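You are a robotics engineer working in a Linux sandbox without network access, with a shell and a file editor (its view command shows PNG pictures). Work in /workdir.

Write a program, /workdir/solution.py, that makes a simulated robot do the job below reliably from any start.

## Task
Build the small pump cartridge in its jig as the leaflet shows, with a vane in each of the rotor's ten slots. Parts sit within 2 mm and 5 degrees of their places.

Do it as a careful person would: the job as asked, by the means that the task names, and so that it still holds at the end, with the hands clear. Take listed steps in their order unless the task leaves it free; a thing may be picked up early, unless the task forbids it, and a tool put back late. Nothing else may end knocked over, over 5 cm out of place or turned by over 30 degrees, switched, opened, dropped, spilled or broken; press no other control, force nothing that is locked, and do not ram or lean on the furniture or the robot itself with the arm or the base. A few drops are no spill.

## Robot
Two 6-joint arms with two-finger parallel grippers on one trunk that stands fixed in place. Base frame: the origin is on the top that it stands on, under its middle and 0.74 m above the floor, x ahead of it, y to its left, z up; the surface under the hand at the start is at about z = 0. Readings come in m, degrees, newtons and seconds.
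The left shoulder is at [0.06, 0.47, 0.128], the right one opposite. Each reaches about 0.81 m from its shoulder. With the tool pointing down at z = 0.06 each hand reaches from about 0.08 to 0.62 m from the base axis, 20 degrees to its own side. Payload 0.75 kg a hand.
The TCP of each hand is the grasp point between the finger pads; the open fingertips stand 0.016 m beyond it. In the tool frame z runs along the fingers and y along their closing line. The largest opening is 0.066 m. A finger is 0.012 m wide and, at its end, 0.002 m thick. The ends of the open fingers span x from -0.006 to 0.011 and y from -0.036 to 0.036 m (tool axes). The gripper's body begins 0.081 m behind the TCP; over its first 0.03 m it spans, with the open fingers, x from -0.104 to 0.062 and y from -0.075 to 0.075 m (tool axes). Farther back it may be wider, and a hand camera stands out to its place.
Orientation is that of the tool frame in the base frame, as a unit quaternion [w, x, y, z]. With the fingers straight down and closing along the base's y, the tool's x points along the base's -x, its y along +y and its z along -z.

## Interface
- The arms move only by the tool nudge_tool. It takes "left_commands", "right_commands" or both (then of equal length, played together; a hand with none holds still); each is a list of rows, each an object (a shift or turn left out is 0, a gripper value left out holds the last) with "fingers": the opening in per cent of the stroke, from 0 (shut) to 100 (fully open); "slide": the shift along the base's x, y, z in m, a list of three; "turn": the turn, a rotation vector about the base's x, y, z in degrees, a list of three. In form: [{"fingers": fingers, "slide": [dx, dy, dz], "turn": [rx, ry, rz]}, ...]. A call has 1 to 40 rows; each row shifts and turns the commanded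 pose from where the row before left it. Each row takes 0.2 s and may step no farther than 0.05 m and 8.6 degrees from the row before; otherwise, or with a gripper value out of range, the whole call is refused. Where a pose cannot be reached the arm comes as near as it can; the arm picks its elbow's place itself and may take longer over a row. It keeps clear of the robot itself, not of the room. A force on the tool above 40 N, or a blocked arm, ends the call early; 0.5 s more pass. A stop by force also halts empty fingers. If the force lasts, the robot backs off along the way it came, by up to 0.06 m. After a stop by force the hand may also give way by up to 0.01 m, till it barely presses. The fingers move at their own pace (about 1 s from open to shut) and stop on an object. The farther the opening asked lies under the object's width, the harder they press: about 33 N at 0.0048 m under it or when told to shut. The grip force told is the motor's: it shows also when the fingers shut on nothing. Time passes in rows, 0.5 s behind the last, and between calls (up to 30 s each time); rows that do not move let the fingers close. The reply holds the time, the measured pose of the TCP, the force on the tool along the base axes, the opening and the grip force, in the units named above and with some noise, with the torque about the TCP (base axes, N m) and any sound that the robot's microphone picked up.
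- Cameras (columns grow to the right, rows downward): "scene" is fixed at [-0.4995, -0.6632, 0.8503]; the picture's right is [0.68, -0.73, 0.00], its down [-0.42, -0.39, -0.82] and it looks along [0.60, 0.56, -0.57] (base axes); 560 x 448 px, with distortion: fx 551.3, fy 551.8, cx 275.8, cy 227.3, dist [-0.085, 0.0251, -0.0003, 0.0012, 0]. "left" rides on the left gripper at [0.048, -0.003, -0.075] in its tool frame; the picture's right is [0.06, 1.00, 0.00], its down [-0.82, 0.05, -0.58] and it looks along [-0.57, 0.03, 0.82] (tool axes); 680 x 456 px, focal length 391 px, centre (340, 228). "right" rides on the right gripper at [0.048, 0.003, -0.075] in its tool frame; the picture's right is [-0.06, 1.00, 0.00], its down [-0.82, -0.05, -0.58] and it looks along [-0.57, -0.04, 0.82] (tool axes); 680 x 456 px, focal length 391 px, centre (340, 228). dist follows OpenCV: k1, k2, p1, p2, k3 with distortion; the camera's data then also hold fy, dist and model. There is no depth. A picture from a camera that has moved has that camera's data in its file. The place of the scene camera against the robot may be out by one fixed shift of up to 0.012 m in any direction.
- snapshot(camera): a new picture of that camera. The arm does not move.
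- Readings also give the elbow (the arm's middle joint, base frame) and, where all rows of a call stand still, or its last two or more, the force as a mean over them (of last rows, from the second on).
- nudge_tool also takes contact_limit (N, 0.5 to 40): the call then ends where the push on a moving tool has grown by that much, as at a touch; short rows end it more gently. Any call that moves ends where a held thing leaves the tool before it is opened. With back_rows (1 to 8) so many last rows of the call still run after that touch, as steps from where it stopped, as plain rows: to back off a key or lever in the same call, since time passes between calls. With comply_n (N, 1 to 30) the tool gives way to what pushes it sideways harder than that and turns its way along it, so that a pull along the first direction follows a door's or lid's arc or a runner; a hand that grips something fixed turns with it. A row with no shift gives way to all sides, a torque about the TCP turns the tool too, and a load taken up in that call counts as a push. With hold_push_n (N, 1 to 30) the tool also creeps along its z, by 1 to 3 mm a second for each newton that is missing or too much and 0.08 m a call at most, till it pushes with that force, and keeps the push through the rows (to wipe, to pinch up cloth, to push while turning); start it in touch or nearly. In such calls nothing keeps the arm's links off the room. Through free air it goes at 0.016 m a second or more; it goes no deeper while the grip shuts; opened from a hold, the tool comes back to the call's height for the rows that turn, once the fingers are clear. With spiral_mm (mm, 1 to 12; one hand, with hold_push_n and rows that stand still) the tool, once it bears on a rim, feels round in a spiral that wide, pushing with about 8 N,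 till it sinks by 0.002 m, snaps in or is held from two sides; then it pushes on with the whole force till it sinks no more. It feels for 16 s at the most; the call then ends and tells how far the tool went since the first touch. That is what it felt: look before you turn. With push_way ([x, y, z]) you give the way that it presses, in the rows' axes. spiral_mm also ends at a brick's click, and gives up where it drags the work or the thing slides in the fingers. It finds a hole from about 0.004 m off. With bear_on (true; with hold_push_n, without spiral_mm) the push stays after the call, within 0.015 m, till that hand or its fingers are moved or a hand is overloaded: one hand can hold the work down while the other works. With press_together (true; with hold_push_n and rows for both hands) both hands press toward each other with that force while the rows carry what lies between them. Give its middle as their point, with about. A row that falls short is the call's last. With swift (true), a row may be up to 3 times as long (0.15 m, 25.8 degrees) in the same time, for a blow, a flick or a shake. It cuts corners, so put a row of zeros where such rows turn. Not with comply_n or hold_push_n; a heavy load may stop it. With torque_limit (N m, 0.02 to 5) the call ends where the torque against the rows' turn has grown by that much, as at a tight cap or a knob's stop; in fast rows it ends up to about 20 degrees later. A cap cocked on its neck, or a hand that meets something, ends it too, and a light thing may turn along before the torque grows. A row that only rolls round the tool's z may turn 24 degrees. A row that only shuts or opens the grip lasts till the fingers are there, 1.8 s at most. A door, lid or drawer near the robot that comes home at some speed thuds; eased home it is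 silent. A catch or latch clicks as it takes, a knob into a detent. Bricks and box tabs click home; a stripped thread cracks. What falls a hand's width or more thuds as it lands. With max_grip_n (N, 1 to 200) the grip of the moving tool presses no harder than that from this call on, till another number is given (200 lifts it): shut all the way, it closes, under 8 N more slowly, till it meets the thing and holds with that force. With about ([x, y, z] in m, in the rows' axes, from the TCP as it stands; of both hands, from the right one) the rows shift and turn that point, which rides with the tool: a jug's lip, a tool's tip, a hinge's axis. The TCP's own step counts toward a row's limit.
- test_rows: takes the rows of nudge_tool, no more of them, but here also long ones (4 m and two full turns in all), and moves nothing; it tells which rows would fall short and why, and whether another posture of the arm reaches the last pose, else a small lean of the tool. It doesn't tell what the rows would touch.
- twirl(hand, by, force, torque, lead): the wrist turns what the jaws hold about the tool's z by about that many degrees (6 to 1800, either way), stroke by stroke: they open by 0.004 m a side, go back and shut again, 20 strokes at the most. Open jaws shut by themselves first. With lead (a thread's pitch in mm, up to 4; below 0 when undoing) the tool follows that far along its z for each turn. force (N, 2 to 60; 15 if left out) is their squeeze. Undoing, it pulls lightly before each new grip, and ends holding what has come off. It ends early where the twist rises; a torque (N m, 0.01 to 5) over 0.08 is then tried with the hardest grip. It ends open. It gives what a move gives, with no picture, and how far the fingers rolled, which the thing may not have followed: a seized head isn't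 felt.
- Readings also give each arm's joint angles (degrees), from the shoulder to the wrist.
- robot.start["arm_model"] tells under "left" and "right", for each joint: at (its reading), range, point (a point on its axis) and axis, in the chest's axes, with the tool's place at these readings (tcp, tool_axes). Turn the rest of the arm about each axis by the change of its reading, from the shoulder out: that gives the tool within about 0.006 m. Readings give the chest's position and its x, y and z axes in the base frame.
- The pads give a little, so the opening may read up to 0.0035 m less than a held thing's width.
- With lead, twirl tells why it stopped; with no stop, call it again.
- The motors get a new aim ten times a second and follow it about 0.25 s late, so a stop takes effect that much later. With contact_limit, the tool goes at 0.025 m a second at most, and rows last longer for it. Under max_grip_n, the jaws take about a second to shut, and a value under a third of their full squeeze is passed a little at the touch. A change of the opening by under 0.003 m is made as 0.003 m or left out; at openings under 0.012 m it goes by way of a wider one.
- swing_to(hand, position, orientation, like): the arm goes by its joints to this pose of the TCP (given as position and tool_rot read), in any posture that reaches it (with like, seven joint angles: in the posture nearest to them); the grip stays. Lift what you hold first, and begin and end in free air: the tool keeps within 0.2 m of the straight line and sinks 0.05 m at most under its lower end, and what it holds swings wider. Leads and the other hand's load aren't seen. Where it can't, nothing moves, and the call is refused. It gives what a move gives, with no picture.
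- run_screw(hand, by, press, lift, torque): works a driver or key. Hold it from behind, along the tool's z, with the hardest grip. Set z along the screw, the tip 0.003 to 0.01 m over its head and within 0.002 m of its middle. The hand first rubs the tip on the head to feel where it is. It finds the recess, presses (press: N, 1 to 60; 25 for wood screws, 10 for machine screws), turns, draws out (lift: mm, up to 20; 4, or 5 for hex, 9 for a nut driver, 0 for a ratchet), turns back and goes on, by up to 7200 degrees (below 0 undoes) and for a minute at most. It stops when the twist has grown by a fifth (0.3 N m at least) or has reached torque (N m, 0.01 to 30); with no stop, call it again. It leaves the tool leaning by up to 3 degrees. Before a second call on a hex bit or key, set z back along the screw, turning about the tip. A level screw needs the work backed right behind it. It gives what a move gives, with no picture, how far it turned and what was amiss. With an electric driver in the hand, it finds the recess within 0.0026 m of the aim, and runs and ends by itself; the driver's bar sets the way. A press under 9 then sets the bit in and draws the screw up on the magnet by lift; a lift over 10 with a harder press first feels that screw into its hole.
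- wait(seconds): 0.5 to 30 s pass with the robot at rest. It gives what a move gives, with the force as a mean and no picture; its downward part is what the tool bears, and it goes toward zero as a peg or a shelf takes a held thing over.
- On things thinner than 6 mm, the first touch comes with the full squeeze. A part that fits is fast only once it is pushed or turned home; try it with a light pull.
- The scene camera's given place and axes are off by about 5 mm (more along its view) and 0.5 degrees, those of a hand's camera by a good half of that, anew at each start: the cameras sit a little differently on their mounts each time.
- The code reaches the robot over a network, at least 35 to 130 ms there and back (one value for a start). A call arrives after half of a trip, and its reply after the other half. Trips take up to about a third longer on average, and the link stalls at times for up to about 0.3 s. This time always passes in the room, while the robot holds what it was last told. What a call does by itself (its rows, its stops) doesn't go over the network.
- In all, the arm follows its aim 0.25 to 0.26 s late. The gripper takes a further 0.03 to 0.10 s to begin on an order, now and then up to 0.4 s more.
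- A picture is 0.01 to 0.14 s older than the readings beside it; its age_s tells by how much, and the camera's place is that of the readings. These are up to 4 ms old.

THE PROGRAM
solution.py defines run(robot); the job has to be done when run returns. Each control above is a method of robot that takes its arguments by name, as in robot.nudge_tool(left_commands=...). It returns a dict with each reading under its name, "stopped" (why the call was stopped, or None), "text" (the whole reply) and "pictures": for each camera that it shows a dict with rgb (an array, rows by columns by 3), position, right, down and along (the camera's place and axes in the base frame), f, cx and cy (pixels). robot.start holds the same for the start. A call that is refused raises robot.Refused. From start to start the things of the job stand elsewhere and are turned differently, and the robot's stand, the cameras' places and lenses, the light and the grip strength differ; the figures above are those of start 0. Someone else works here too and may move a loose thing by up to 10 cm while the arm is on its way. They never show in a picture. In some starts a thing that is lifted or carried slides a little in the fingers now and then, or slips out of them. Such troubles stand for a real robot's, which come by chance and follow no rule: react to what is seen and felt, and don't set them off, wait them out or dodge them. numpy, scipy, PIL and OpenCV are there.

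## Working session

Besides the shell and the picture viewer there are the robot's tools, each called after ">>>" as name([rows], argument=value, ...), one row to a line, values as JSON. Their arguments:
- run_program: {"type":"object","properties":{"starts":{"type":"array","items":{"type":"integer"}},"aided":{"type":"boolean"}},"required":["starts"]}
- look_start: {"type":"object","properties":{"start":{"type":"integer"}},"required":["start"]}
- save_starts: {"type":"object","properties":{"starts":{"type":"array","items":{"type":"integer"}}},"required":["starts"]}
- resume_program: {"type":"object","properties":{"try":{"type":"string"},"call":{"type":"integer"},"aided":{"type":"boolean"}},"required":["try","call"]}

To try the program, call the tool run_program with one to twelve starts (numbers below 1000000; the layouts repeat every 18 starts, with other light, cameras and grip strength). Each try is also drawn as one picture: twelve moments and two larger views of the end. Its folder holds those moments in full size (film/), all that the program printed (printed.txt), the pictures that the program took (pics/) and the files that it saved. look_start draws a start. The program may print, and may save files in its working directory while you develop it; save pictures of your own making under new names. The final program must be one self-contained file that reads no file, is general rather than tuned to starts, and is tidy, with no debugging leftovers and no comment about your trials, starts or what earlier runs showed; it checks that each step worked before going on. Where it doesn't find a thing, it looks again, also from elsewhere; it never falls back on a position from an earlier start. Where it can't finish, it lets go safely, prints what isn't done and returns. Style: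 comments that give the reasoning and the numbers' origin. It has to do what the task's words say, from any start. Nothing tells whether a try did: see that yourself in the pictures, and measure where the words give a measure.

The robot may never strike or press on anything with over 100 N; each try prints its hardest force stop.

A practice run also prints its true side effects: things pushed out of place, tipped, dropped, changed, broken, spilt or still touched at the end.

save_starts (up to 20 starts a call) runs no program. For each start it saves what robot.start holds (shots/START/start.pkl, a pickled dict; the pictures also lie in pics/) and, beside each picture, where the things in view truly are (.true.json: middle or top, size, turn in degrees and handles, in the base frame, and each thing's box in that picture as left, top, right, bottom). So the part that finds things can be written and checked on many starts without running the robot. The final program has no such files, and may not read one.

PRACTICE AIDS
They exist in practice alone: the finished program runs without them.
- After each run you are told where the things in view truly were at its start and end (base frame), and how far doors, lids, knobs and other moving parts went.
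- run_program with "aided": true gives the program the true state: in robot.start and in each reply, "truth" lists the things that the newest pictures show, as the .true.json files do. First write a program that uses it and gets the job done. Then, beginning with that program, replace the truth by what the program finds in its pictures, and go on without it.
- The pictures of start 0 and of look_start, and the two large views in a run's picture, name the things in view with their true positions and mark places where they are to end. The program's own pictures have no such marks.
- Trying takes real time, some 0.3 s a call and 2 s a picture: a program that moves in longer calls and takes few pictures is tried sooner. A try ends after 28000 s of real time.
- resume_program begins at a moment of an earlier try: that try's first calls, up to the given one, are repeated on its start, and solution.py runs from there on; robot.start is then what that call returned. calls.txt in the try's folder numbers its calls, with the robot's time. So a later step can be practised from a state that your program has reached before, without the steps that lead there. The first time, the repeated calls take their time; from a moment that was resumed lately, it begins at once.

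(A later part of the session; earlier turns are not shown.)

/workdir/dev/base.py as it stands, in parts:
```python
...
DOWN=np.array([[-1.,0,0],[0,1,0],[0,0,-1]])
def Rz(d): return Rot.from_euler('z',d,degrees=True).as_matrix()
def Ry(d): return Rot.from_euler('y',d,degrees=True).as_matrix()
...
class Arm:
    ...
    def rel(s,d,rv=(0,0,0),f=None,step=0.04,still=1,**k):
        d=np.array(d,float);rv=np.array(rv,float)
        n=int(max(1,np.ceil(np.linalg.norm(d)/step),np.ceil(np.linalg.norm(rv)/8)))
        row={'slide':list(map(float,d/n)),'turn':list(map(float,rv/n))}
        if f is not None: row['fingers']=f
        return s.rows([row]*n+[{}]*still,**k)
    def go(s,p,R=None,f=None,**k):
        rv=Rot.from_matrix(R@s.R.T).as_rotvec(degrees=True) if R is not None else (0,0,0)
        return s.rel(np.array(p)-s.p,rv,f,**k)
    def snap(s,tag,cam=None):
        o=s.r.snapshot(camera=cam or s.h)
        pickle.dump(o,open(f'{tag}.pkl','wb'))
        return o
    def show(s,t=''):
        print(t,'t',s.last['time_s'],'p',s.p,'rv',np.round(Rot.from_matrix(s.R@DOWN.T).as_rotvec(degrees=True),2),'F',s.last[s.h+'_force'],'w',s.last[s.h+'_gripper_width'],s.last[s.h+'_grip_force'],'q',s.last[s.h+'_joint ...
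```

>>> run_program(starts=[0], aided=true)

```text
start 0: the program ran to its end; ended at 32 s after 37 calls; force stops 0; side effects: none; picture: runs/002_start0/film.png
truly, at the start (base frame, m): slotted rotor middle [0.333, 0.179, 0.017], turned 109.0 degrees; small cam ring middle [0.122, 0.123, 0.017], turned 135.0 degrees; inlet cover middle [0.39, 0.047, 0.014], turned 22.0 degrees; small vane middle [0.156, -0.067, 0.021], turned 19.0 degrees; small vane middle [0.166, -0.096, 0.021], turned 19.0 degrees; small vane middle [0.175, -0.124, 0.021], turned 19.0 degrees; small vane middle [0.185, -0.152, 0.021], turned 19.0 degrees; small vane middle [0.195, -0.181, 0.021], turned 19.0 degrees; small vane middle [0.192, -0.055, 0.021], turned 19.0 degrees; small vane middle [0.201, -0.083, 0.021], turned 19.0 degrees; small vane middle [0.211, -0.112, 0.021], turned 19.0 degrees; small vane middle [0.221, -0.14, 0.021], turned 19.0 degrees; small vane middle [0.231, -0.168, 0.021], turned 19.0 degrees; outlet plate middle [0.27, 0.05, 0.041], turned -90.0 degrees; leaflet middle [0.573, 0.087, 0.133], turned -91.0 degrees; vane block middle [0.193, -0.118, 0.008], turned -71.0 degrees
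truly, at the end (base frame, m): slotted rotor middle [0.333, 0.179, 0.017], turned 109.0 degrees; small cam ring middle [0.122, 0.123, 0.017], turned 135.0 degrees; inlet cover middle [0.39, 0.047, 0.014], turned 22.0 degrees; small vane middle [0.156, -0.067, 0.021], turned 19.0 degrees; small vane middle [0.166, -0.096, 0.021], turned 19.0 degrees; small vane middle [0.175, -0.124, 0.021], turned 19.0 degrees; small vane middle [0.185, -0.152, 0.021], turned 19.0 degrees; small vane middle [0.195, -0.181, 0.021], turned 19.0 degrees; small vane middle [0.192, -0.055, 0.021], turned 19.0 degrees; small vane middle [0.201, -0.083, 0.021], turned 19.0 degrees; small vane middle [0.211, -0.112, 0.021], turned 19.0 degrees; small vane middle [0.221, -0.14, 0.021], turned 19.0 degrees; small vane middle [0.231, -0.168, 0.021], turned 19.0 degrees; outlet plate middle [0.27, 0.05, 0.041], turned -90.0 degrees; vane block middle [0.193, -0.118, 0.008], turned -71.0 degrees; box of nitrile gloves middle [0.62, -0.48, 0.033], turned -98.0 degrees
ngles', 'left_elbow', 'right_position', 'right_tool_rot', 'right_force', 'right_wrist_torque', 'right_gripper_width', 'right_grip_force', 'right_joint angles', 'right_elbow', "right joints allow a turn about the tool's z of", 'chest position', 'chest axes', 'truth', 'pictures']) dict_keys([])
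 t 2.9 p [0.3299 0.0857 0.2601] rv [  1.27 -19.45  -0.69] F [1.4, -4.0, -0.7] w 0.066 0.1 q [62.4, 16.6, 0.0, 63.8, -17.7, 91.4, 60.0]
dict_keys(['stopped', 'text', 'taken', 'truth', 'pictures']) taken
 t 4.8 p [0.4616 0.2307 0.247 ] rv [ -0.92 -19.92   0.69] F [4.5, -3.9, 3.7] w 0.066 0.1 q [35.3, 9.8, 0.0, 76.0, -10.9, 77.5, 36.8]
 t 6.2 p [0.4569 0.135  0.2431] rv [ -0.46 -20.39  -0.81] F [-8.3, 8.0, -6.5] w 0.066 0.0 q [45.5, 22.7, 0.0, 58.0, -14.0, 84.5, 44.2]
 t 7.7 p [0.46   0.06   0.2442] rv [ -0.81 -20.73   0.35] F [-2.0, 2.9, 0.0] w 0.066 0.0 q [51.0, 47.0, 0.0, 14.7, -15.9, 103.9, 45.5]
 t 8.5 p [0.4595 0.0604 0.2403] rv [ -0.23 -20.15   0.35] F [-3.6, 5.8, -0.9] w 0.066 0.1 q [51.0, 47.3, 0.0, 14.8, -15.9, 104.3, 45.6]
 t 10.1 p [ 0.4073 -0.0266  0.1363] rv [  0.46 -19.7   -0.35] F [-6.6, 8.6, -1.0] w 0.066 0.1 q [60.6, 55.6, 0.0, 19.6, -17.3, 95.0, 57.2]
 t 11.8 p [0.4159 0.0977 0.1328] rv [  0.35 -19.92   0.58] F [7.4, -10.4, 0.3] w 0.066 0.1 q [52.4, 24.2, 0.0, 76.6, -17.2, 68.1, 57.8]
 t 13.4 p [0.4063 0.2292 0.1456] rv [ -0.35 -20.04  -0.12] F [6.8, -6.2, 1.1] w 0.066 0.1 q [40.8, 4.1, 0.0, 103.3, -15.0, 57.9, 46.9]
 t 17.0 p [0.2402 0.0511 0.1283] rv [ 0.   -0.57 -0.23] F [-4.4, 8.4, -2.2] w 0.066 0.1 q [67.0, 20.6, 0.0, 81.0, -0.5, 78.2, 66.8]
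 t 18.4 p [0.2409 0.0505 0.1317] rv [ 0.23 20.15  0.69] F [-5.6, 9.1, -2.6] w 0.066 0.0 q [59.3, 27.7, 0.0, 71.2, 17.1, 91.8, 58.8]
 t 21.4 p [0.3033 0.181  0.0957] rv [-0.34  0.11  0.34] F [6.1, -6.4, 0.2] w 0.066 0.1 q [49.8, 8.4, 0.0, 105.3, 0.3, 66.1, 49.9]
 t 22.8 p [0.3017 0.18   0.0942] rv [-0.92 19.11  0.  ] F [-6.5, 4.7, 0.0] w 0.066 0.1 q [43.0, 16.7, 0.0, 95.9, 13.8, 81.3, 39.2]
 t 26.0 p [0.3568 0.0462 0.0907] rv [-0.23 -0.11  0.  ] F [-6.0, 10.0, -2.0] w 0.066 0.1 q [55.0, 35.0, 0.0, 64.4, 0.1, 80.4, 54.9]
 t 27.4 p [0.361  0.0477 0.0904] rv [ 0.   19.58  0.23] F [-9.8, 11.7, -2.4] w 0.066 0.1 q [48.9, 47.1, 0.0, 44.7, 14.9, 100.9, 50.4]
 t 30.8 p [0.1472 0.1111 0.1113] rv [ 0.23 -0.69 -0.23] F [1.6, -8.1, -0.7] w 0.066 0.1 q [76.7, 5.9, 0.0, 105.4, -0.7, 68.7, 76.7]
 t 32.2 p [0.0928 0.119  0.0987] rv [-1.5  19.22  0.46] F [-0.4, -1.1, 2.6] w 0.066 0.1 q [74.1, 6.0, 0.0, 110.3, 20.3, 68.9, 66.2]
```

```bash
cd /workdir; ls runs/002_start0 runs/002_start0/pics | head -80; head -c 2500 runs/002_start0/printed.txt; head runs/002_start0/calls.txt
```

```text
runs/002_start0:
a0.pkl
b0.pkl
b1.pkl
b2.pkl
b3.pkl
b4.pkl
b5.pkl
b6.pkl
c0.pkl
c1.pkl
c2.pkl
c3.pkl
calls.txt
d0.pkl
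d1.pkl
d2.pkl
d3.pkl
film
film.png
pics
printed.txt
solution.py

runs/002_start0/pics:
000_left.json
000_left.png
000_right.json
000_right.png
000_scene.json
000_scene.png
003_left.json
003_left.png
005_left.json
005_left.png
008_left.json
008_left.png
010_left.json
010_left.png
012_left.json
012_left.png
014_left.json
014_left.png
017_left.json
017_left.png
019_left.json
019_left.png
023_left.json
023_left.png
025_left.json
025_left.png
028_left.json
028_left.png
031_left.json
031_left.png
034_left.json
034_left.png
036_left.json
036_left.png
040_left.json
040_left.png
042_left.json
042_left.png
R t 1.6 p [ 0.3044 -0.3461  0.3019] rv [0.11 0.23 0.  ] F [5.2, 3.3, 2.7] w 0.066 0.0 q [26.7, -14.5, 0.0, 91.3, 0.2, 103.4, 26.7]
time_s: 1.6
left_position: [0.3339, 0.1134, 0.2266]
left_tool_rot: [-0.005, 0.003, 1.0, 0.006]
left_force: [-2.9, 3.2, -2.3]
left_wrist_torque: [-0.2, -0.14, -0.03]
left_gripper_width: 0.066
left_grip_force: 0.1
left_joint angles: [52.5, 19.2, 0.0, 64.2, 0.0, 97.6, 52.1]
left_elbow: [0.1539, 0.347, 0.3918]
right_position: [0.3044, -0.3461, 0.3019]
right_tool_rot: [-0.002, 0.0, 1.0, 0.001]
right_force: [5.2, 3.3, 2.7]
right_wrist_torque: [0.03, -0.26, -0.03]
right_gripper_width: 0.066
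right_grip_force: 0.0
right_joint angles: [26.7, -14.5, 0.0, 91.3, 0.2, 103.4, 26.7]
right_elbow: [0.0451, -0.478, 0.4333]
right joints allow a turn about the tool's z of: [140.0, -200.0]
chest position: [-0.0002, -0.0, 0.1279]
chest axes: [[1.0, 0.0, 0.0], [0.0, 1.0, 0.0], [0.0, 0.0, 1.0]]
dict_keys(['stopped', 'text', 'time_s', 'left_position', 'left_tool_rot', 'left_force', 'left_wrist_torque', 'left_gripper_width', 'left_grip_force', 'left_joint angles', 'left_elbow', 'right_position', 'right_tool_rot', 'right_force', 'right_wrist_torque', 'right_gripper_width', 'right_grip_force', 'right_joint angles', 'right_elbow', "right joints allow a turn about the tool's z of", 'chest position', 'chest axes', 'truth', 'pictures']) dict_keys([])
 t 2.9 p [0.3299 0.0857 0.2601] rv [  1.27 -19.45  -0.69] F [1.4, -4.0, -0.7] w 0.066 0.1 q [62.4, 16.6, 0.0, 63.8, -17.7, 91.4, 60.0]
dict_keys(['stopped', 'text', 'taken', 'truth', 'pictures']) taken
 t 4.8 p [0.4616 0.2307 0.247 ] rv [ -0.92 -19.92   0.69] F [4.5, -3.9, 3.7] w 0.066 0.1 q [35.3, 9.8, 0.0, 76.0, -10.9, 77.5, 36.8]
 t 6.2 p [0.4569 0.135  0.2431] rv [ -0.46 -20.39  -0.81] F [-8.3, 8.0, -6.5] w 0.066 0.0 q [45.5, 22.7, 0.0, 58.0, -14.0, 84.5, 44.2]
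 t 7.7 p [0.46   0.06   0.2442] rv [ -0.81 -20.73   0.35] F [-2.0, 2.9, 0.0] w 0.066 0.0 q [51.0, 47.0, 0.0, 14.7, -15.9, 103.9, 45.5]
 t 8.5 p [0.4595 0.0604 0.2403] rv [ -0.23 -20.15   0.35] F [-3.6, 5.8, -0.9] w 0.066 0.1 q [51.0, 47.3, 0.0, 14.8, -15.9, 104.3, 45.6]
 t 10.1 p [ 0.4073 -0.0266  0.1363] rv [  0.46 -19.7   -0.35] F [-6.6, 8.6, -1.0] w 0.066 0.1 q [60.6, 55.6, 0.0, 19.6, -17.3, 95.0, 57.2]
 t 11.8 p [0.4159 0.0977 0.1328] rv [  0.35 -19.92   0.58] F [7.4, -10.4, 0.3] w 0.066 0.1 q [52.4, 24.2, 0.0, 76.6, -17.2, 68.1, 57.8]
 t 13.4 p [0.4063 0.2292 0.1456] rv [ -0.35 -20.04  -0.12] F [6.8, -6.2, 1.1] w 0.066 0.1 q [40.8, 4.1, 0.0, 103.3,1 1.6 s nudge_tool
2 2.9 s nudge_tool
3 3.0 s snapshot
4 4.8 s nudge_tool
5 4.8 s snapshot
6 6.2 s nudge_tool
7 6.2 s snapshot
8 7.7 s nudge_tool
9 7.8 s snapshot
10 8.5 s nudge_tool
```

```bash
cd /workdir; cat > dev/mont.py <<'EOF'
import sys,pickle,numpy as np,cv2
def load(f):
    if f.endswith('.pkl'):
        o=pickle.load(open(f,'rb')); return list(o['pictures'].values())[0]['rgb']
    return cv2.imread(f)[:,:,::-1]
def mont(ims,cols,out,scale=1):
    h=max(i.shape[0] for i in ims);w=max(i.shape[1] for i in ims)
    rows=(len(ims)+cols-1)//cols
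    W=np.zeros((rows*h,cols*w,3),np.uint8)
    for k,i in enumerate(ims):
        if i.ndim==2: i=np.dstack([i]*3)
        W[(k//cols)*h:(k//cols)*h+i.shape[0],(k%cols)*w:(k%cols)*w+i.shape[1]]=i
    if scale!=1: W=cv2.resize(W,None,fx=scale,fy=scale,interpolation=cv2.INTER_CUBIC if scale>1 else cv2.INTER_AREA)
    cv2.imwrite(out,W[:,:,::-1])
if __name__=='__main__':
    out,cols,scale,rot=sys.argv[1:5]
    ims=[load(f) for f in sys.argv[5:]]
    if rot=='1': ims=[i[::-1,::-1] for i in ims]
    mont(ims,int(cols),out,float(scale))
EOF
r=runs/002_start0; python3 dev/mont.py pics/m1.png 2 1.2 1 $r/b0.pkl $r/b1.pkl $r/b2.pkl $r/a0.pkl $r/b6.pkl $r/b4.pkl;  python3 dev/mont.py pics/m2.png 2 1.2 1 $r/c0.pkl $r/d0.pkl $r/c1.pkl $r/c2.pkl $r/c3.pkl $r/d3.pkl
```

```text
(no output)
```

View /workdir/pics/m1.png

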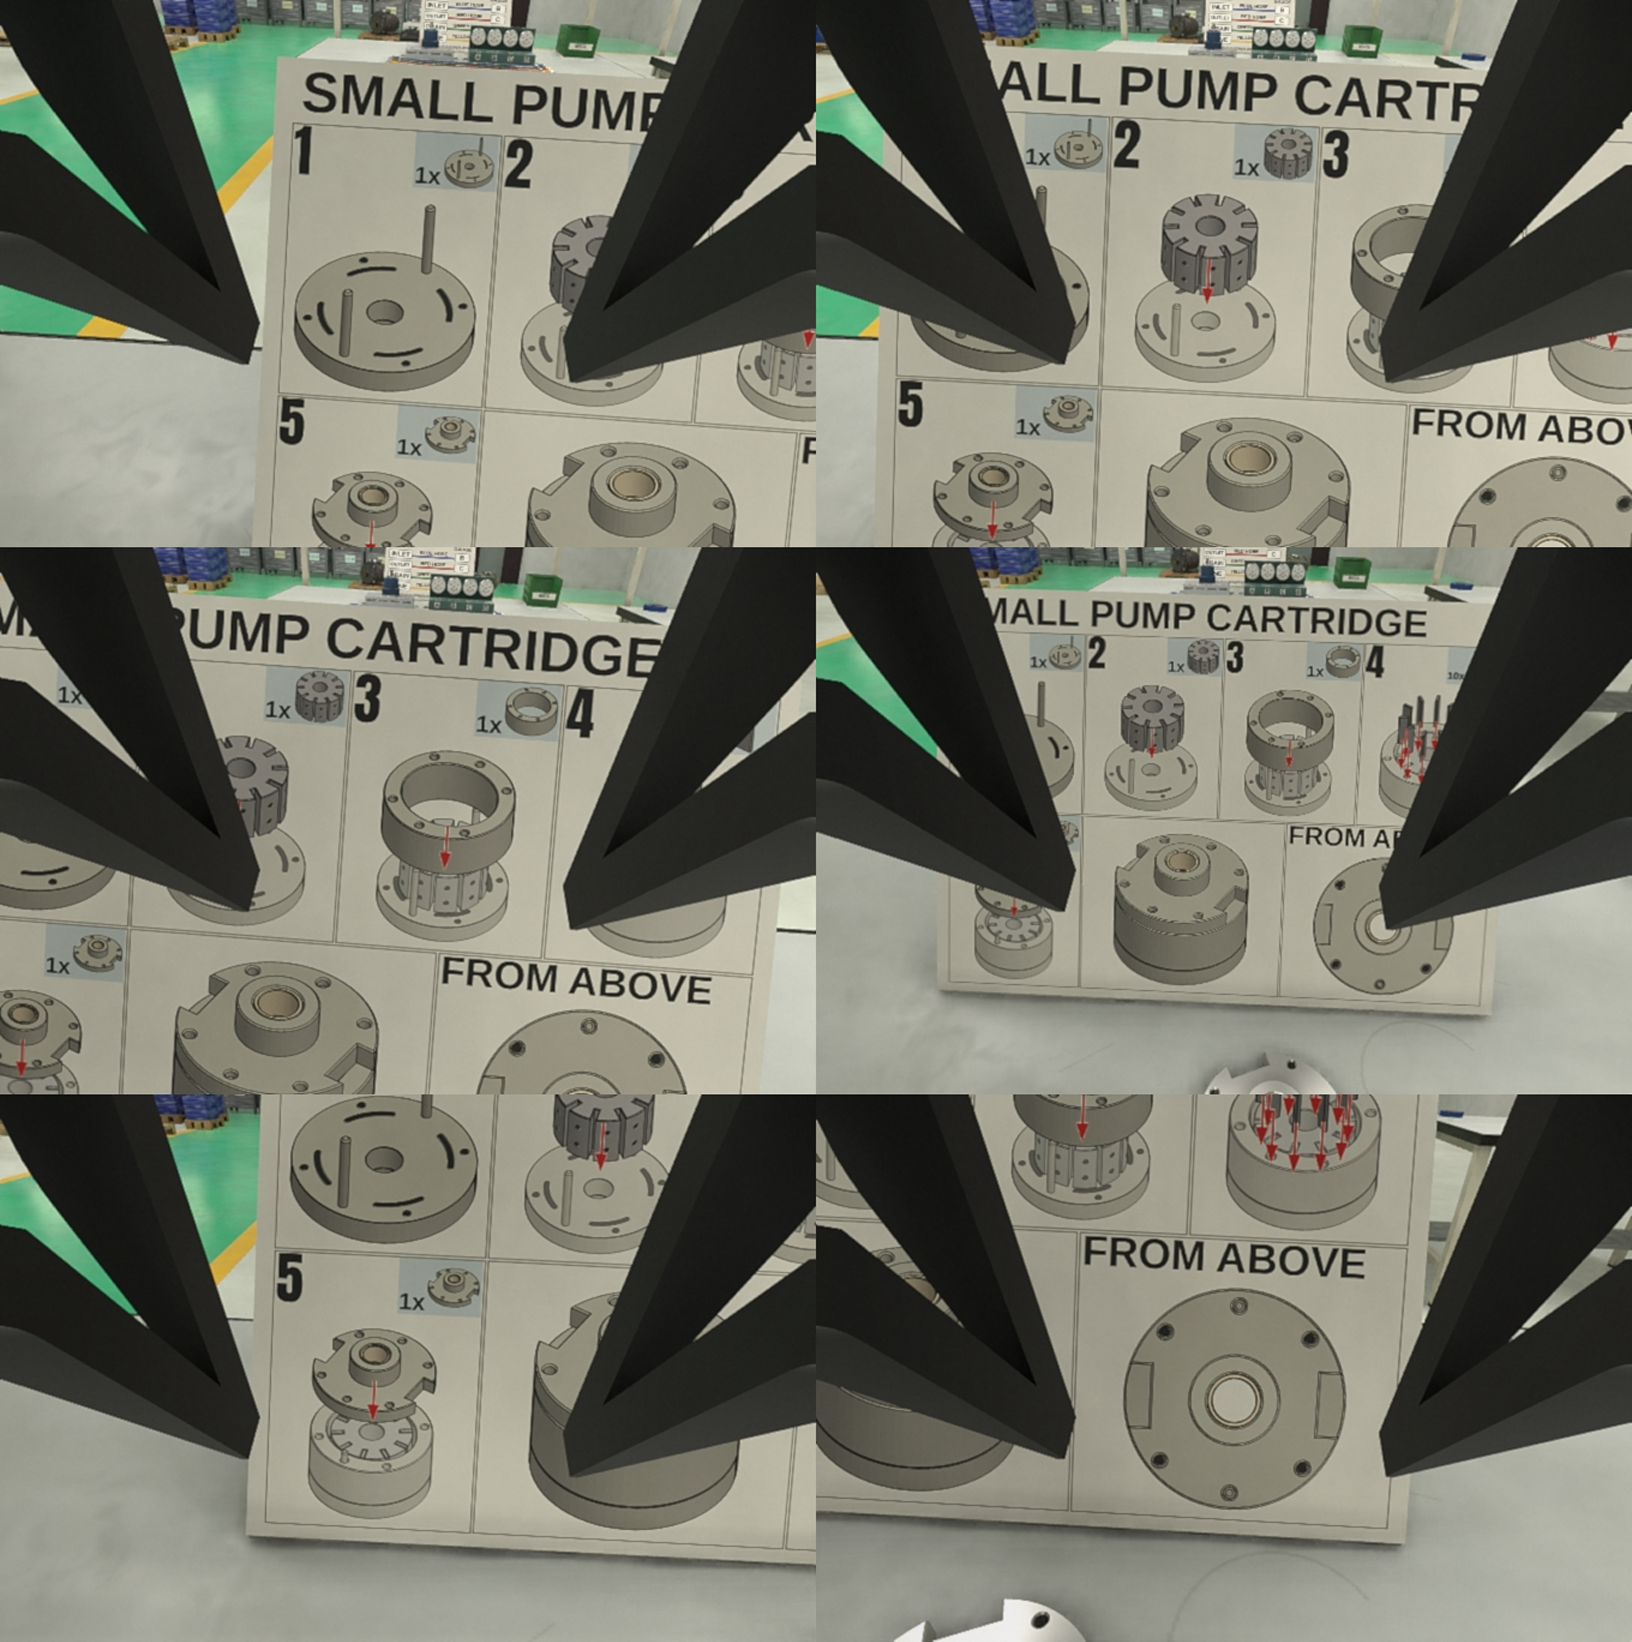

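View /workdir/pics/m2.png

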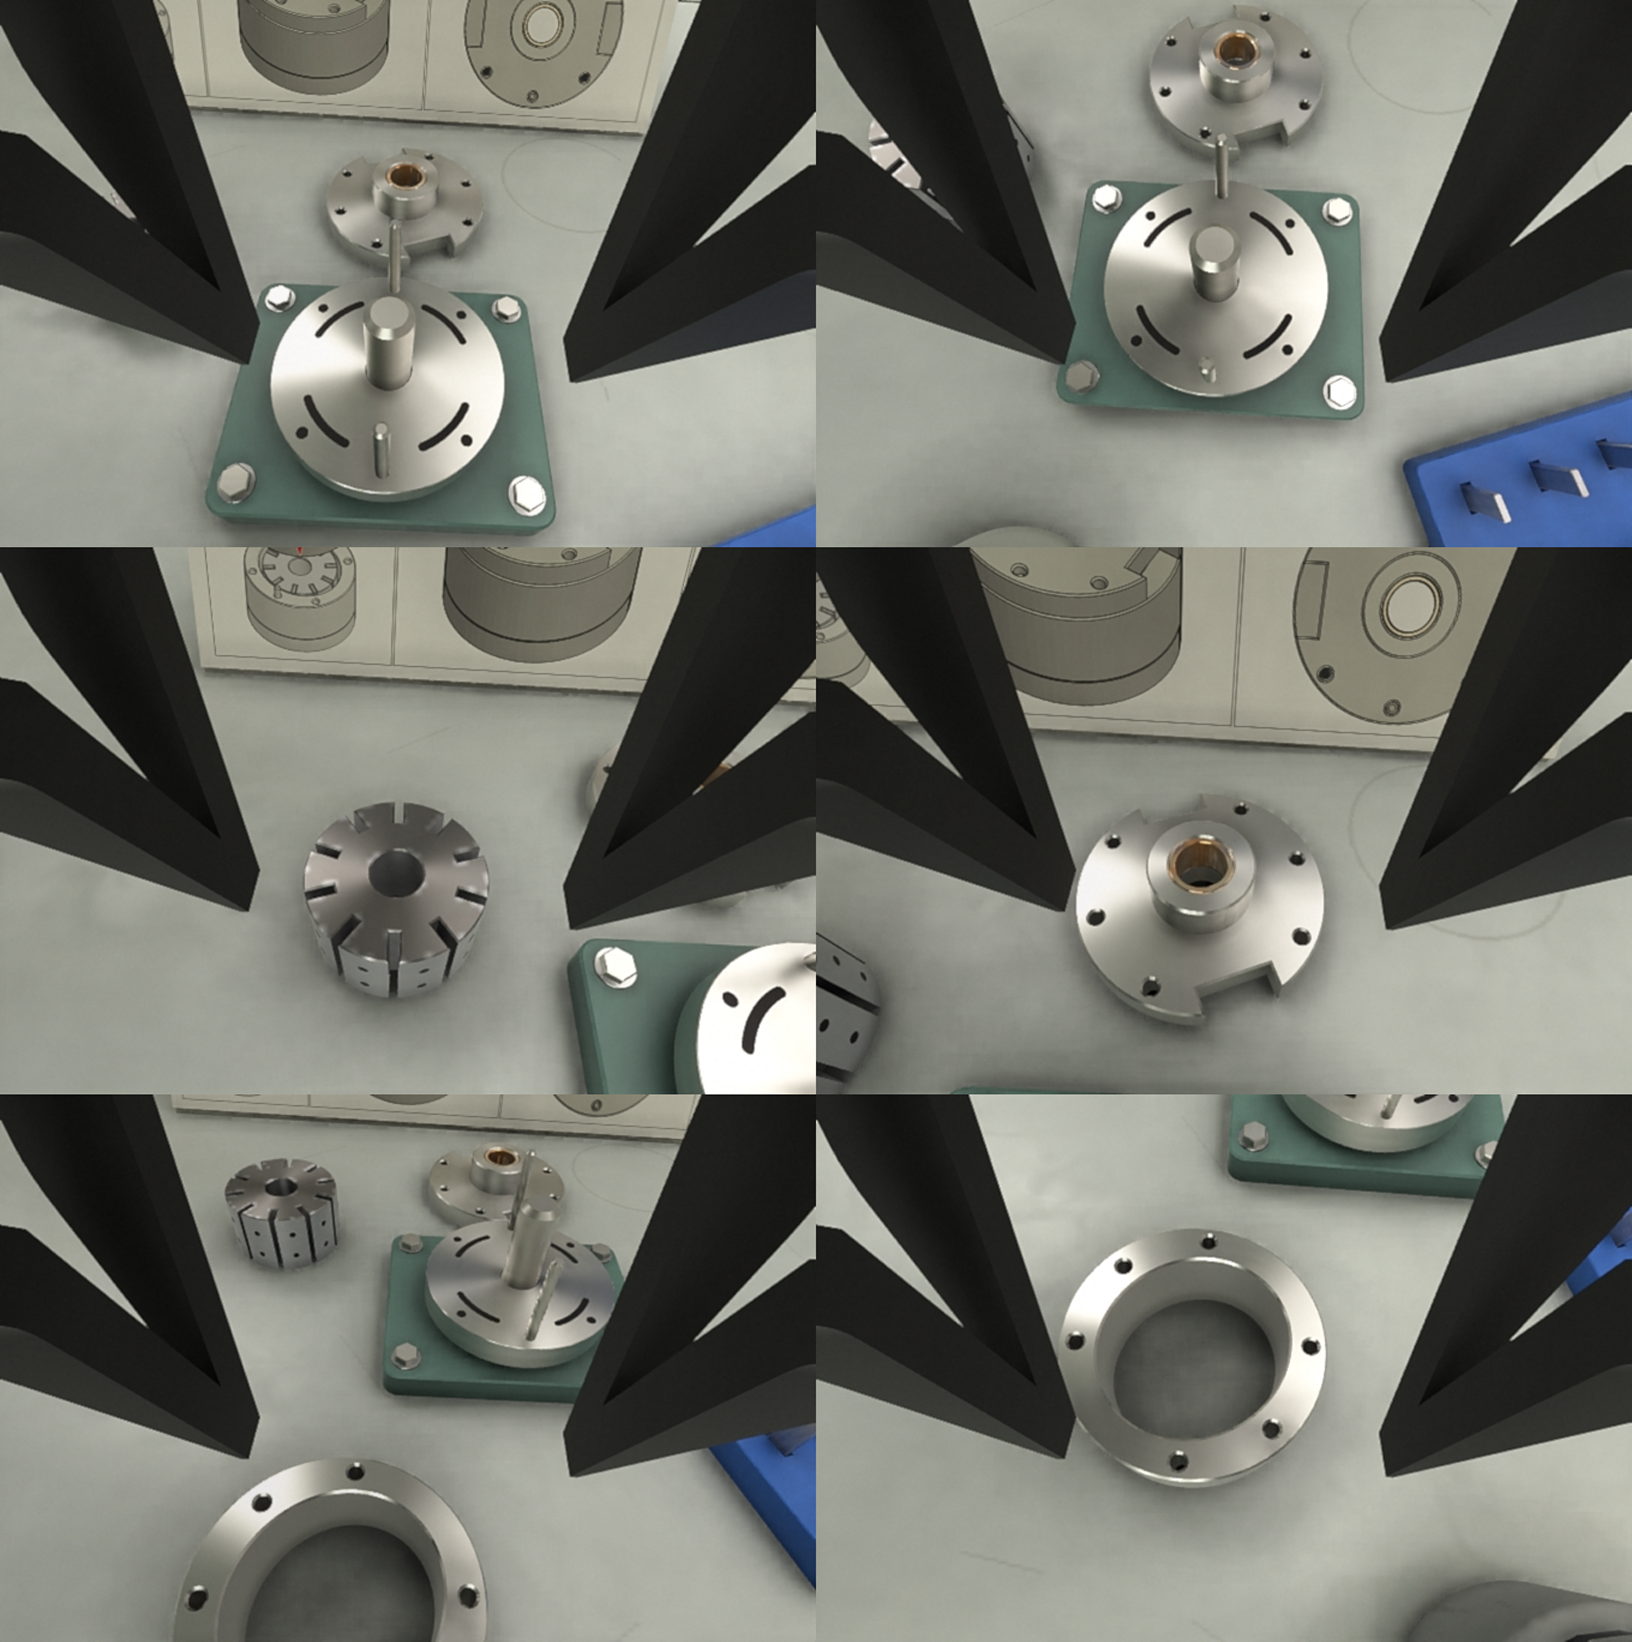

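```bash
cd /workdir; cat > dev/e2.py <<'EOF'
def run(robot):
    L=Arm(robot,'left');Rr=Arm(robot,'right')
    Rr.go([0.3,-0.35,0.3],DOWN)
    L.go([0.25,0.05,0.125],DOWN);L.show()
    for k in range(3): L.rows([{}]*3);L.show('still')
    for ax in range(3):
        for sg,n in ((1,10),(-1,14)):
            p0=L.p;out=[]
            for k in range(n):
                d=np.zeros(3);d[ax]=sg*0.001
                L.rel(d,still=1);out.append(np.round((L.p-p0)*1000,1).tolist())
            print(ax,sg,out)
    L.go([0.3,0.3,0.25],DOWN)
    # vanes
    Rr.go([0.18,-0.118,0.14],Rz(19)@DOWN);Rr.snap('v0')
    Rr.go([0.175,-0.124,0.075],Rz(19)@DOWN);Rr.snap('v1')
    Rr.go([0.175,-0.124,0.075],Rz(19)@DOWN,f=20);Rr.rows([{}]*3);Rr.snap('v2');Rr.show()
    Rr.go([0.175,-0.124,0.075],Rz(19)@DOWN,f=0);Rr.rows([{}]*3);Rr.snap('v3');Rr.show()
    Rr.go([0.195,-0.17,0.075],Rz(80)@DOWN,f=100);Rr.snap('v4')
    Rr.go([0.195,-0.17,0.07],Rz(100)@Ry(-20)@DOWN,f=100);Rr.snap('v5')
    Rr.go([0.25,-0.17,0.2],DOWN,f=100)
    Rr.go([0.47,-0.07,0.235],Ry(-20)@DOWN);Rr.snap('l4')
    Rr.go([0.3,-0.35,0.3],DOWN)
EOF
cat dev/base.py dev/e2.py > solution.py
```

```text
(no output)
```

>>> run_program(starts=[0])

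```text
start 0: the program ran to its end; ended at 99 s after 96 calls; force stops 0; side effects: none; picture: runs/003_start0/film.png
truly, at the start (base frame, m): slotted rotor middle [0.333, 0.179, 0.017], turned 109.0 degrees; small cam ring middle [0.122, 0.123, 0.017], turned 135.0 degrees; inlet cover middle [0.39, 0.047, 0.014], turned 22.0 degrees; small vane middle [0.156, -0.067, 0.021], turned 19.0 degrees; small vane middle [0.166, -0.096, 0.021], turned 19.0 degrees; small vane middle [0.175, -0.124, 0.021], turned 19.0 degrees; small vane middle [0.185, -0.152, 0.021], turned 19.0 degrees; small vane middle [0.195, -0.181, 0.021], turned 19.0 degrees; small vane middle [0.192, -0.055, 0.021], turned 19.0 degrees; small vane middle [0.201, -0.083, 0.021], turned 19.0 degrees; small vane middle [0.211, -0.112, 0.021], turned 19.0 degrees; small vane middle [0.221, -0.14, 0.021], turned 19.0 degrees; small vane middle [0.231, -0.168, 0.021], turned 19.0 degrees; outlet plate middle [0.27, 0.05, 0.041], turned -90.0 degrees; leaflet middle [0.573, 0.087, 0.133], turned -91.0 degrees; vane block middle [0.193, -0.118, 0.008], turned -71.0 degrees
truly, at the end (base frame, m): slotted rotor middle [0.333, 0.179, 0.017], turned 109.0 degrees; small cam ring middle [0.122, 0.123, 0.017], turned 135.0 degrees; inlet cover middle [0.39, 0.047, 0.014], turned 22.0 degrees; small vane middle [0.156, -0.067, 0.021], turned 19.0 degrees; small vane middle [0.166, -0.096, 0.021], turned 19.0 degrees; small vane middle [0.175, -0.124, 0.021], turned 19.0 degrees; small vane middle [0.185, -0.152, 0.021], turned 19.0 degrees; small vane middle [0.195, -0.181, 0.021], turned 19.0 degrees; small vane middle [0.192, -0.055, 0.021], turned 19.0 degrees; small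 vane middle [0.201, -0.083, 0.021], turned 19.0 degrees; small vane middle [0.211, -0.112, 0.021], turned 19.0 degrees; small vane middle [0.221, -0.14, 0.021], turned 19.0 degrees; small vane middle [0.231, -0.168, 0.021], turned 19.0 degrees; outlet plate middle [0.27, 0.05, 0.041], turned -90.0 degrees; leaflet middle [0.573, 0.087, 0.133], turned -91.0 degrees; vane block middle [0.193, -0.118, 0.008], turned -71.0 degrees
 t 3.1 p [0.2481 0.0522 0.1297] rv [-0.46 -0.46 -0.11] F [0.1, -1.6, 3.6] w 0.066 0.1 q [65.9, 20.7, 0.0, 80.4, -0.3, 78.3, 65.7]
still t 4.3 p [0.2481 0.0523 0.1294] rv [-0.46 -0.46 -0.11] F [0.7, -1.6, 3.0] w 0.066 0.1 q [65.9, 20.8, 0.0, 80.5, -0.3, 78.3, 65.8]
still t 5.5 p [0.2478 0.0525 0.129 ] rv [-0.34 -0.46 -0.11] F [-0.3, -1.1, 2.5] w 0.066 0.0 q [65.9, 20.8, 0.0, 80.5, -0.3, 78.3, 65.8]
still t 6.6 p [0.2477 0.0525 0.1287] rv [-0.34 -0.46 -0.11] F [1.9, -1.2, 2.6] w 0.066 0.0 q [65.9, 20.8, 0.0, 80.5, -0.3, 78.2, 65.8]
0 1 [[0.2, 0.0, -1.3], [0.3, 0.0, -1.3], [2.6, 0.4, -2.4], [2.7, 0.3, -2.9], [4.0, 0.1, -2.9], [5.5, -0.4, -3.0], [6.4, 0.1, -2.9], [7.1, 0.7, -2.4], [8.1, 0.8, -2.1], [9.4, 0.5, -2.4]]
0 -1 [[0.0, -0.1, 0.1], [0.1, -0.1, 0.1], [-0.2, -0.3, 0.1], [-1.6, -1.1, 0.1], [-2.4, -1.4, 0.2], [-3.4, -1.3, -0.2], [-4.6, -1.3, -1.1], [-5.4, -1.4, -1.1], [-6.1, -2.0, -1.2], [-7.0, -1.9, -1.3], [-8.2, -1.9, -2.3], [-9.3, -2.1, -2.3], [-10.2, -2.3, -2.7], [-10.6, -1.6, -4.2]]
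1 1 [[-0.1, 0.1, 0.0], [-0.6, 1.3, -1.6], [-1.3, 2.6, -2.8], [-1.5, 3.1, -3.2], [-1.7, 3.6, -2.6], [-2.1, 5.0, -3.2], [-2.6, 5.8, -3.4], [-2.2, 7.1, -3.6], [-2.7, 8.4, -4.0], [-2.3, 9.5, -2.6]]
1 -1 [[0.0, -0.1, 0.1], [0.1, -0.1, 0.2], [0.1, -0.1, 0.4], [0.8, -1.6, 1.9], [1.0, -2.1, 2.5], [1.1, -3.0, 4.0], [1.0, -4.2, 5.4], [1.3, -5.0, 6.3], [0.5, -6.1, 6.6], [1.0, -7.1, 6.0], [1.4, -8.1, 5.9], [1.2, -9.7, 6.6], [1.2, -9.8, 6.7], [1.7, -10.7, 7.0]]
2 1 [[-0.1, 0.1, 0.5], [0.0, -0.6, 1.5], [-0.1, -0.4, 1.8], [-0.1, -0.3, 2.3], [0.1, -1.2, 3.9], [-0.4, -0.8, 4.0], [-0.3, -1.0, 4.1], [-0.2, -1.0, 4.7], [-0.3, -1.1, 5.9], [-0.1, -1.2, 6.9]]
2 -1 [[0.0, -0.1, 0.1], [0.0, -0.2, 0.2], [0.1, -0.3, 0.2], [0.1, -0.4, 0.1], [0.4, -2.0, -0.1], [0.5, -2.0, -0.3], [0.6, -2.4, -0.8], [0.6, -2.4, -1.0], [0.3, -1.8, -2.8], [0.3, -1.7, -3.1], [0.2, -1.8, -4.5], [0.1, -1.8, -5.4], [0.5, -1.8, -6.1], [0.5, -1.9, -6.6]]
 t 84.1 p [ 0.1741 -0.1232  0.0747] rv [ 0.12  0.12 19.34] F [1.0, 0.0, 2.2] w 0.0135 0.0 q [71.7, 8.0, 0.0, 110.4, 0.3, 61.6, 52.2]
 t 86.3 p [ 0.1742 -0.1237  0.0743] rv [ 0.12  0.12 19.  ] F [0.3, 0.7, 2.1] w 0.0 24.0 q [71.7, 8.0, 0.0, 110.4, 0.2, 61.5, 52.6]
```

```bash
cd /workdir; r=runs/003_start0; python3 dev/mont.py pics/m1.png 2 1.2 1 $r/v0.pkl $r/v1.pkl $r/v2.pkl $r/v3.pkl $r/v5.pkl $r/l4.pkl
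```

```text
(no output)
```

View /workdir/pics/m1.png

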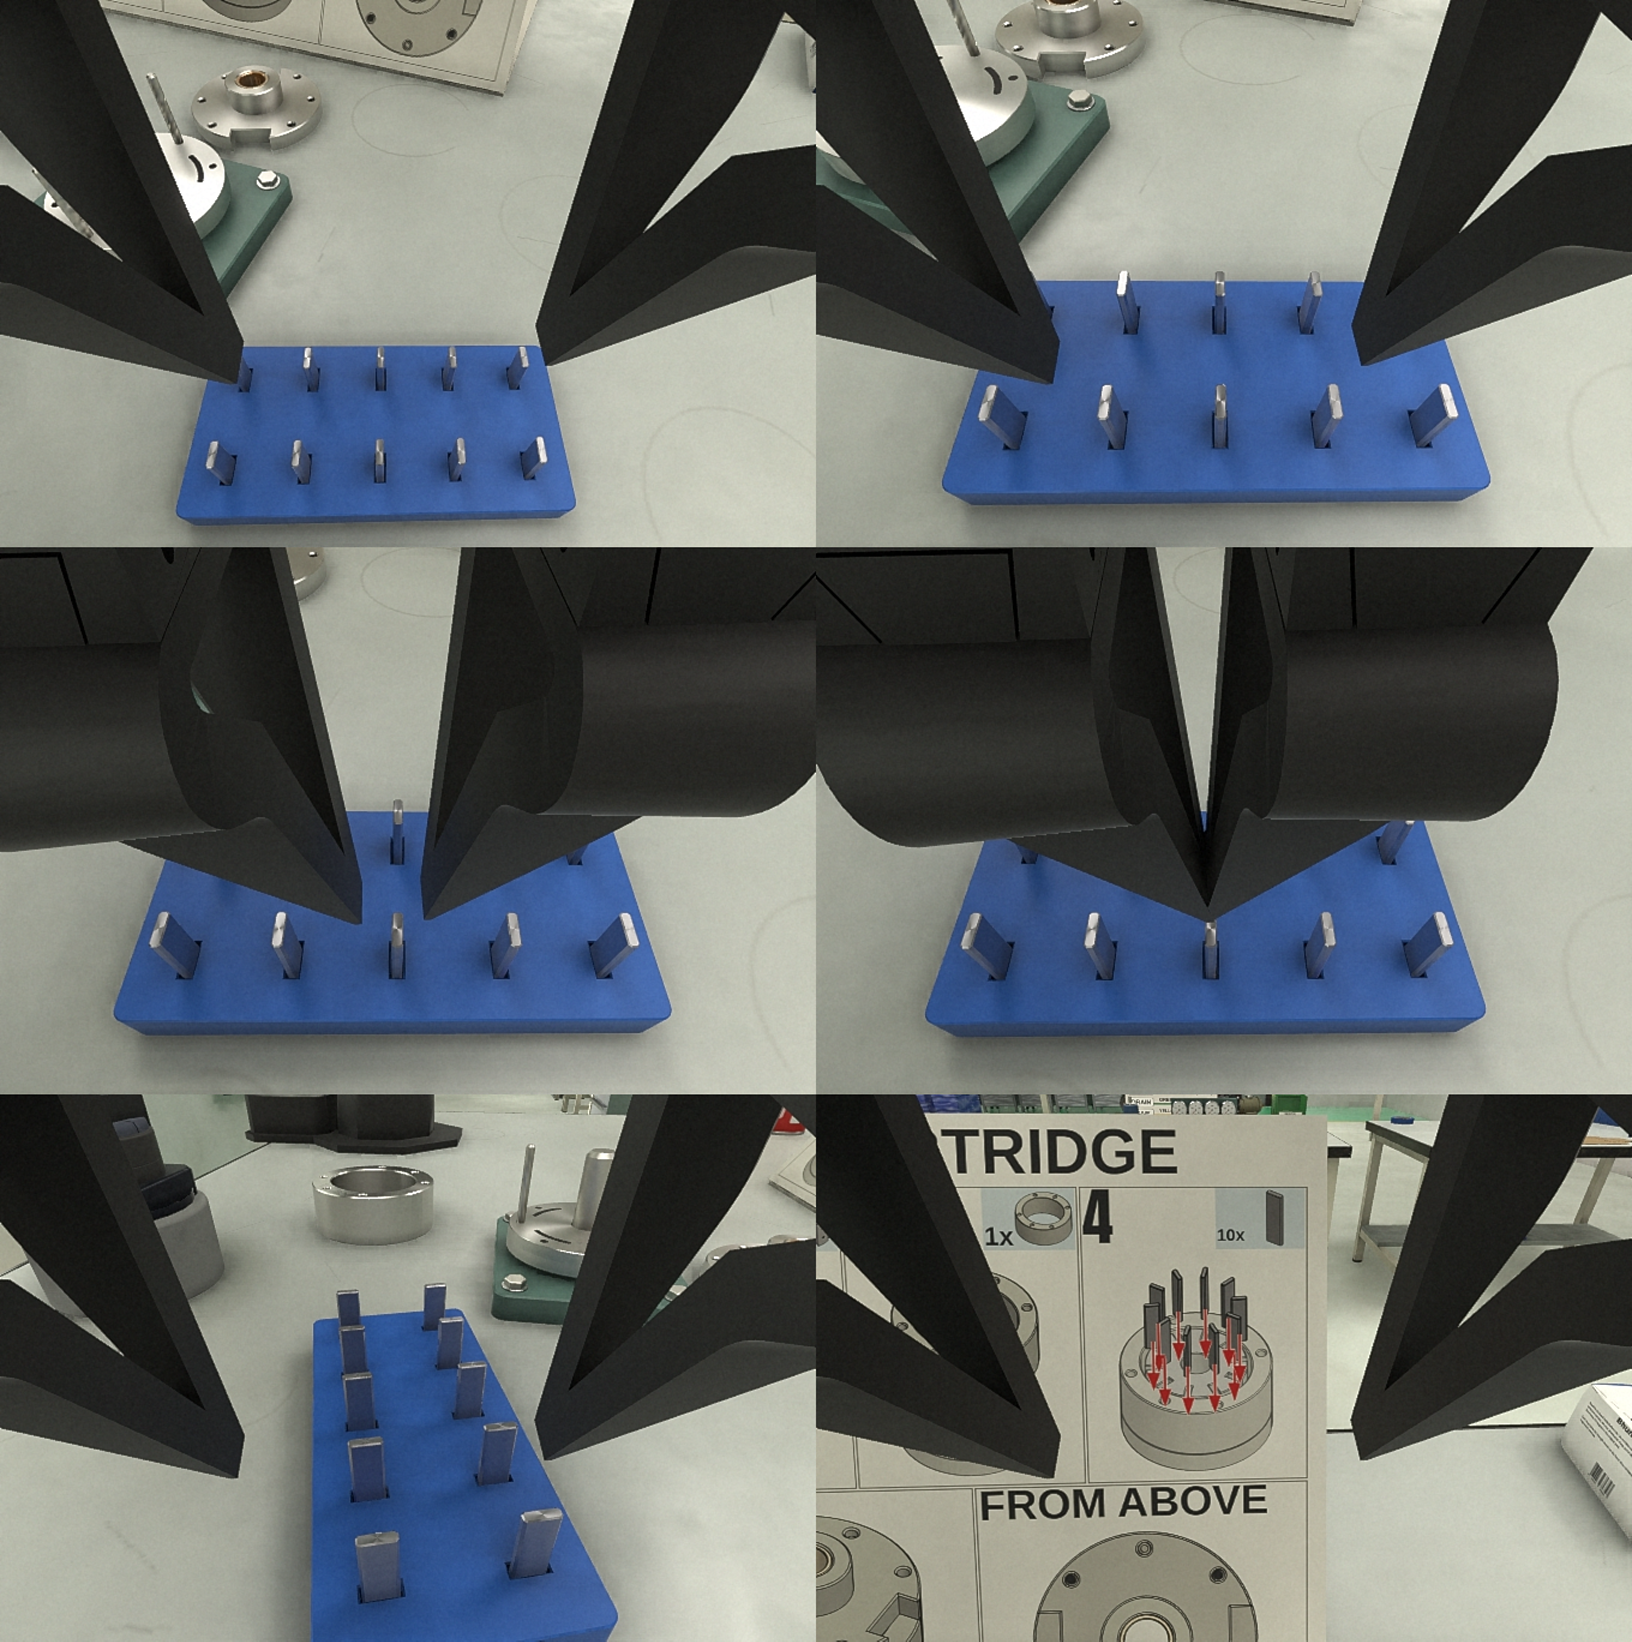

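```bash
cd /workdir; cat > dev/crop.py <<'EOF'
import sys; sys.path.insert(0,'/workdir/dev')
from mont import *
def crop(f,x,y,w,h,s,rot=True):
    im=load(f) if isinstance(f,str) else f
    c=im[y:y+h,x:x+w]
    c=cv2.resize(c,None,fx=s,fy=s,interpolation=cv2.INTER_CUBIC)
    return c[::-1,::-1] if rot else c
EOF
python3 -c "
import sys; sys.path.insert(0,'dev')
from crop import *
r='runs/002_start0/'
mont([crop(r+'c0.pkl',250,30,220,250,3.4),crop(r+'c1.pkl',250,60,200,200,3.8),crop(r+'c2.pkl',245,45,220,220,3.4),crop(r+'d3.pkl',245,120,235,235,3.2)],2,'pics/m1.png')"
```

```text
(no output)
```

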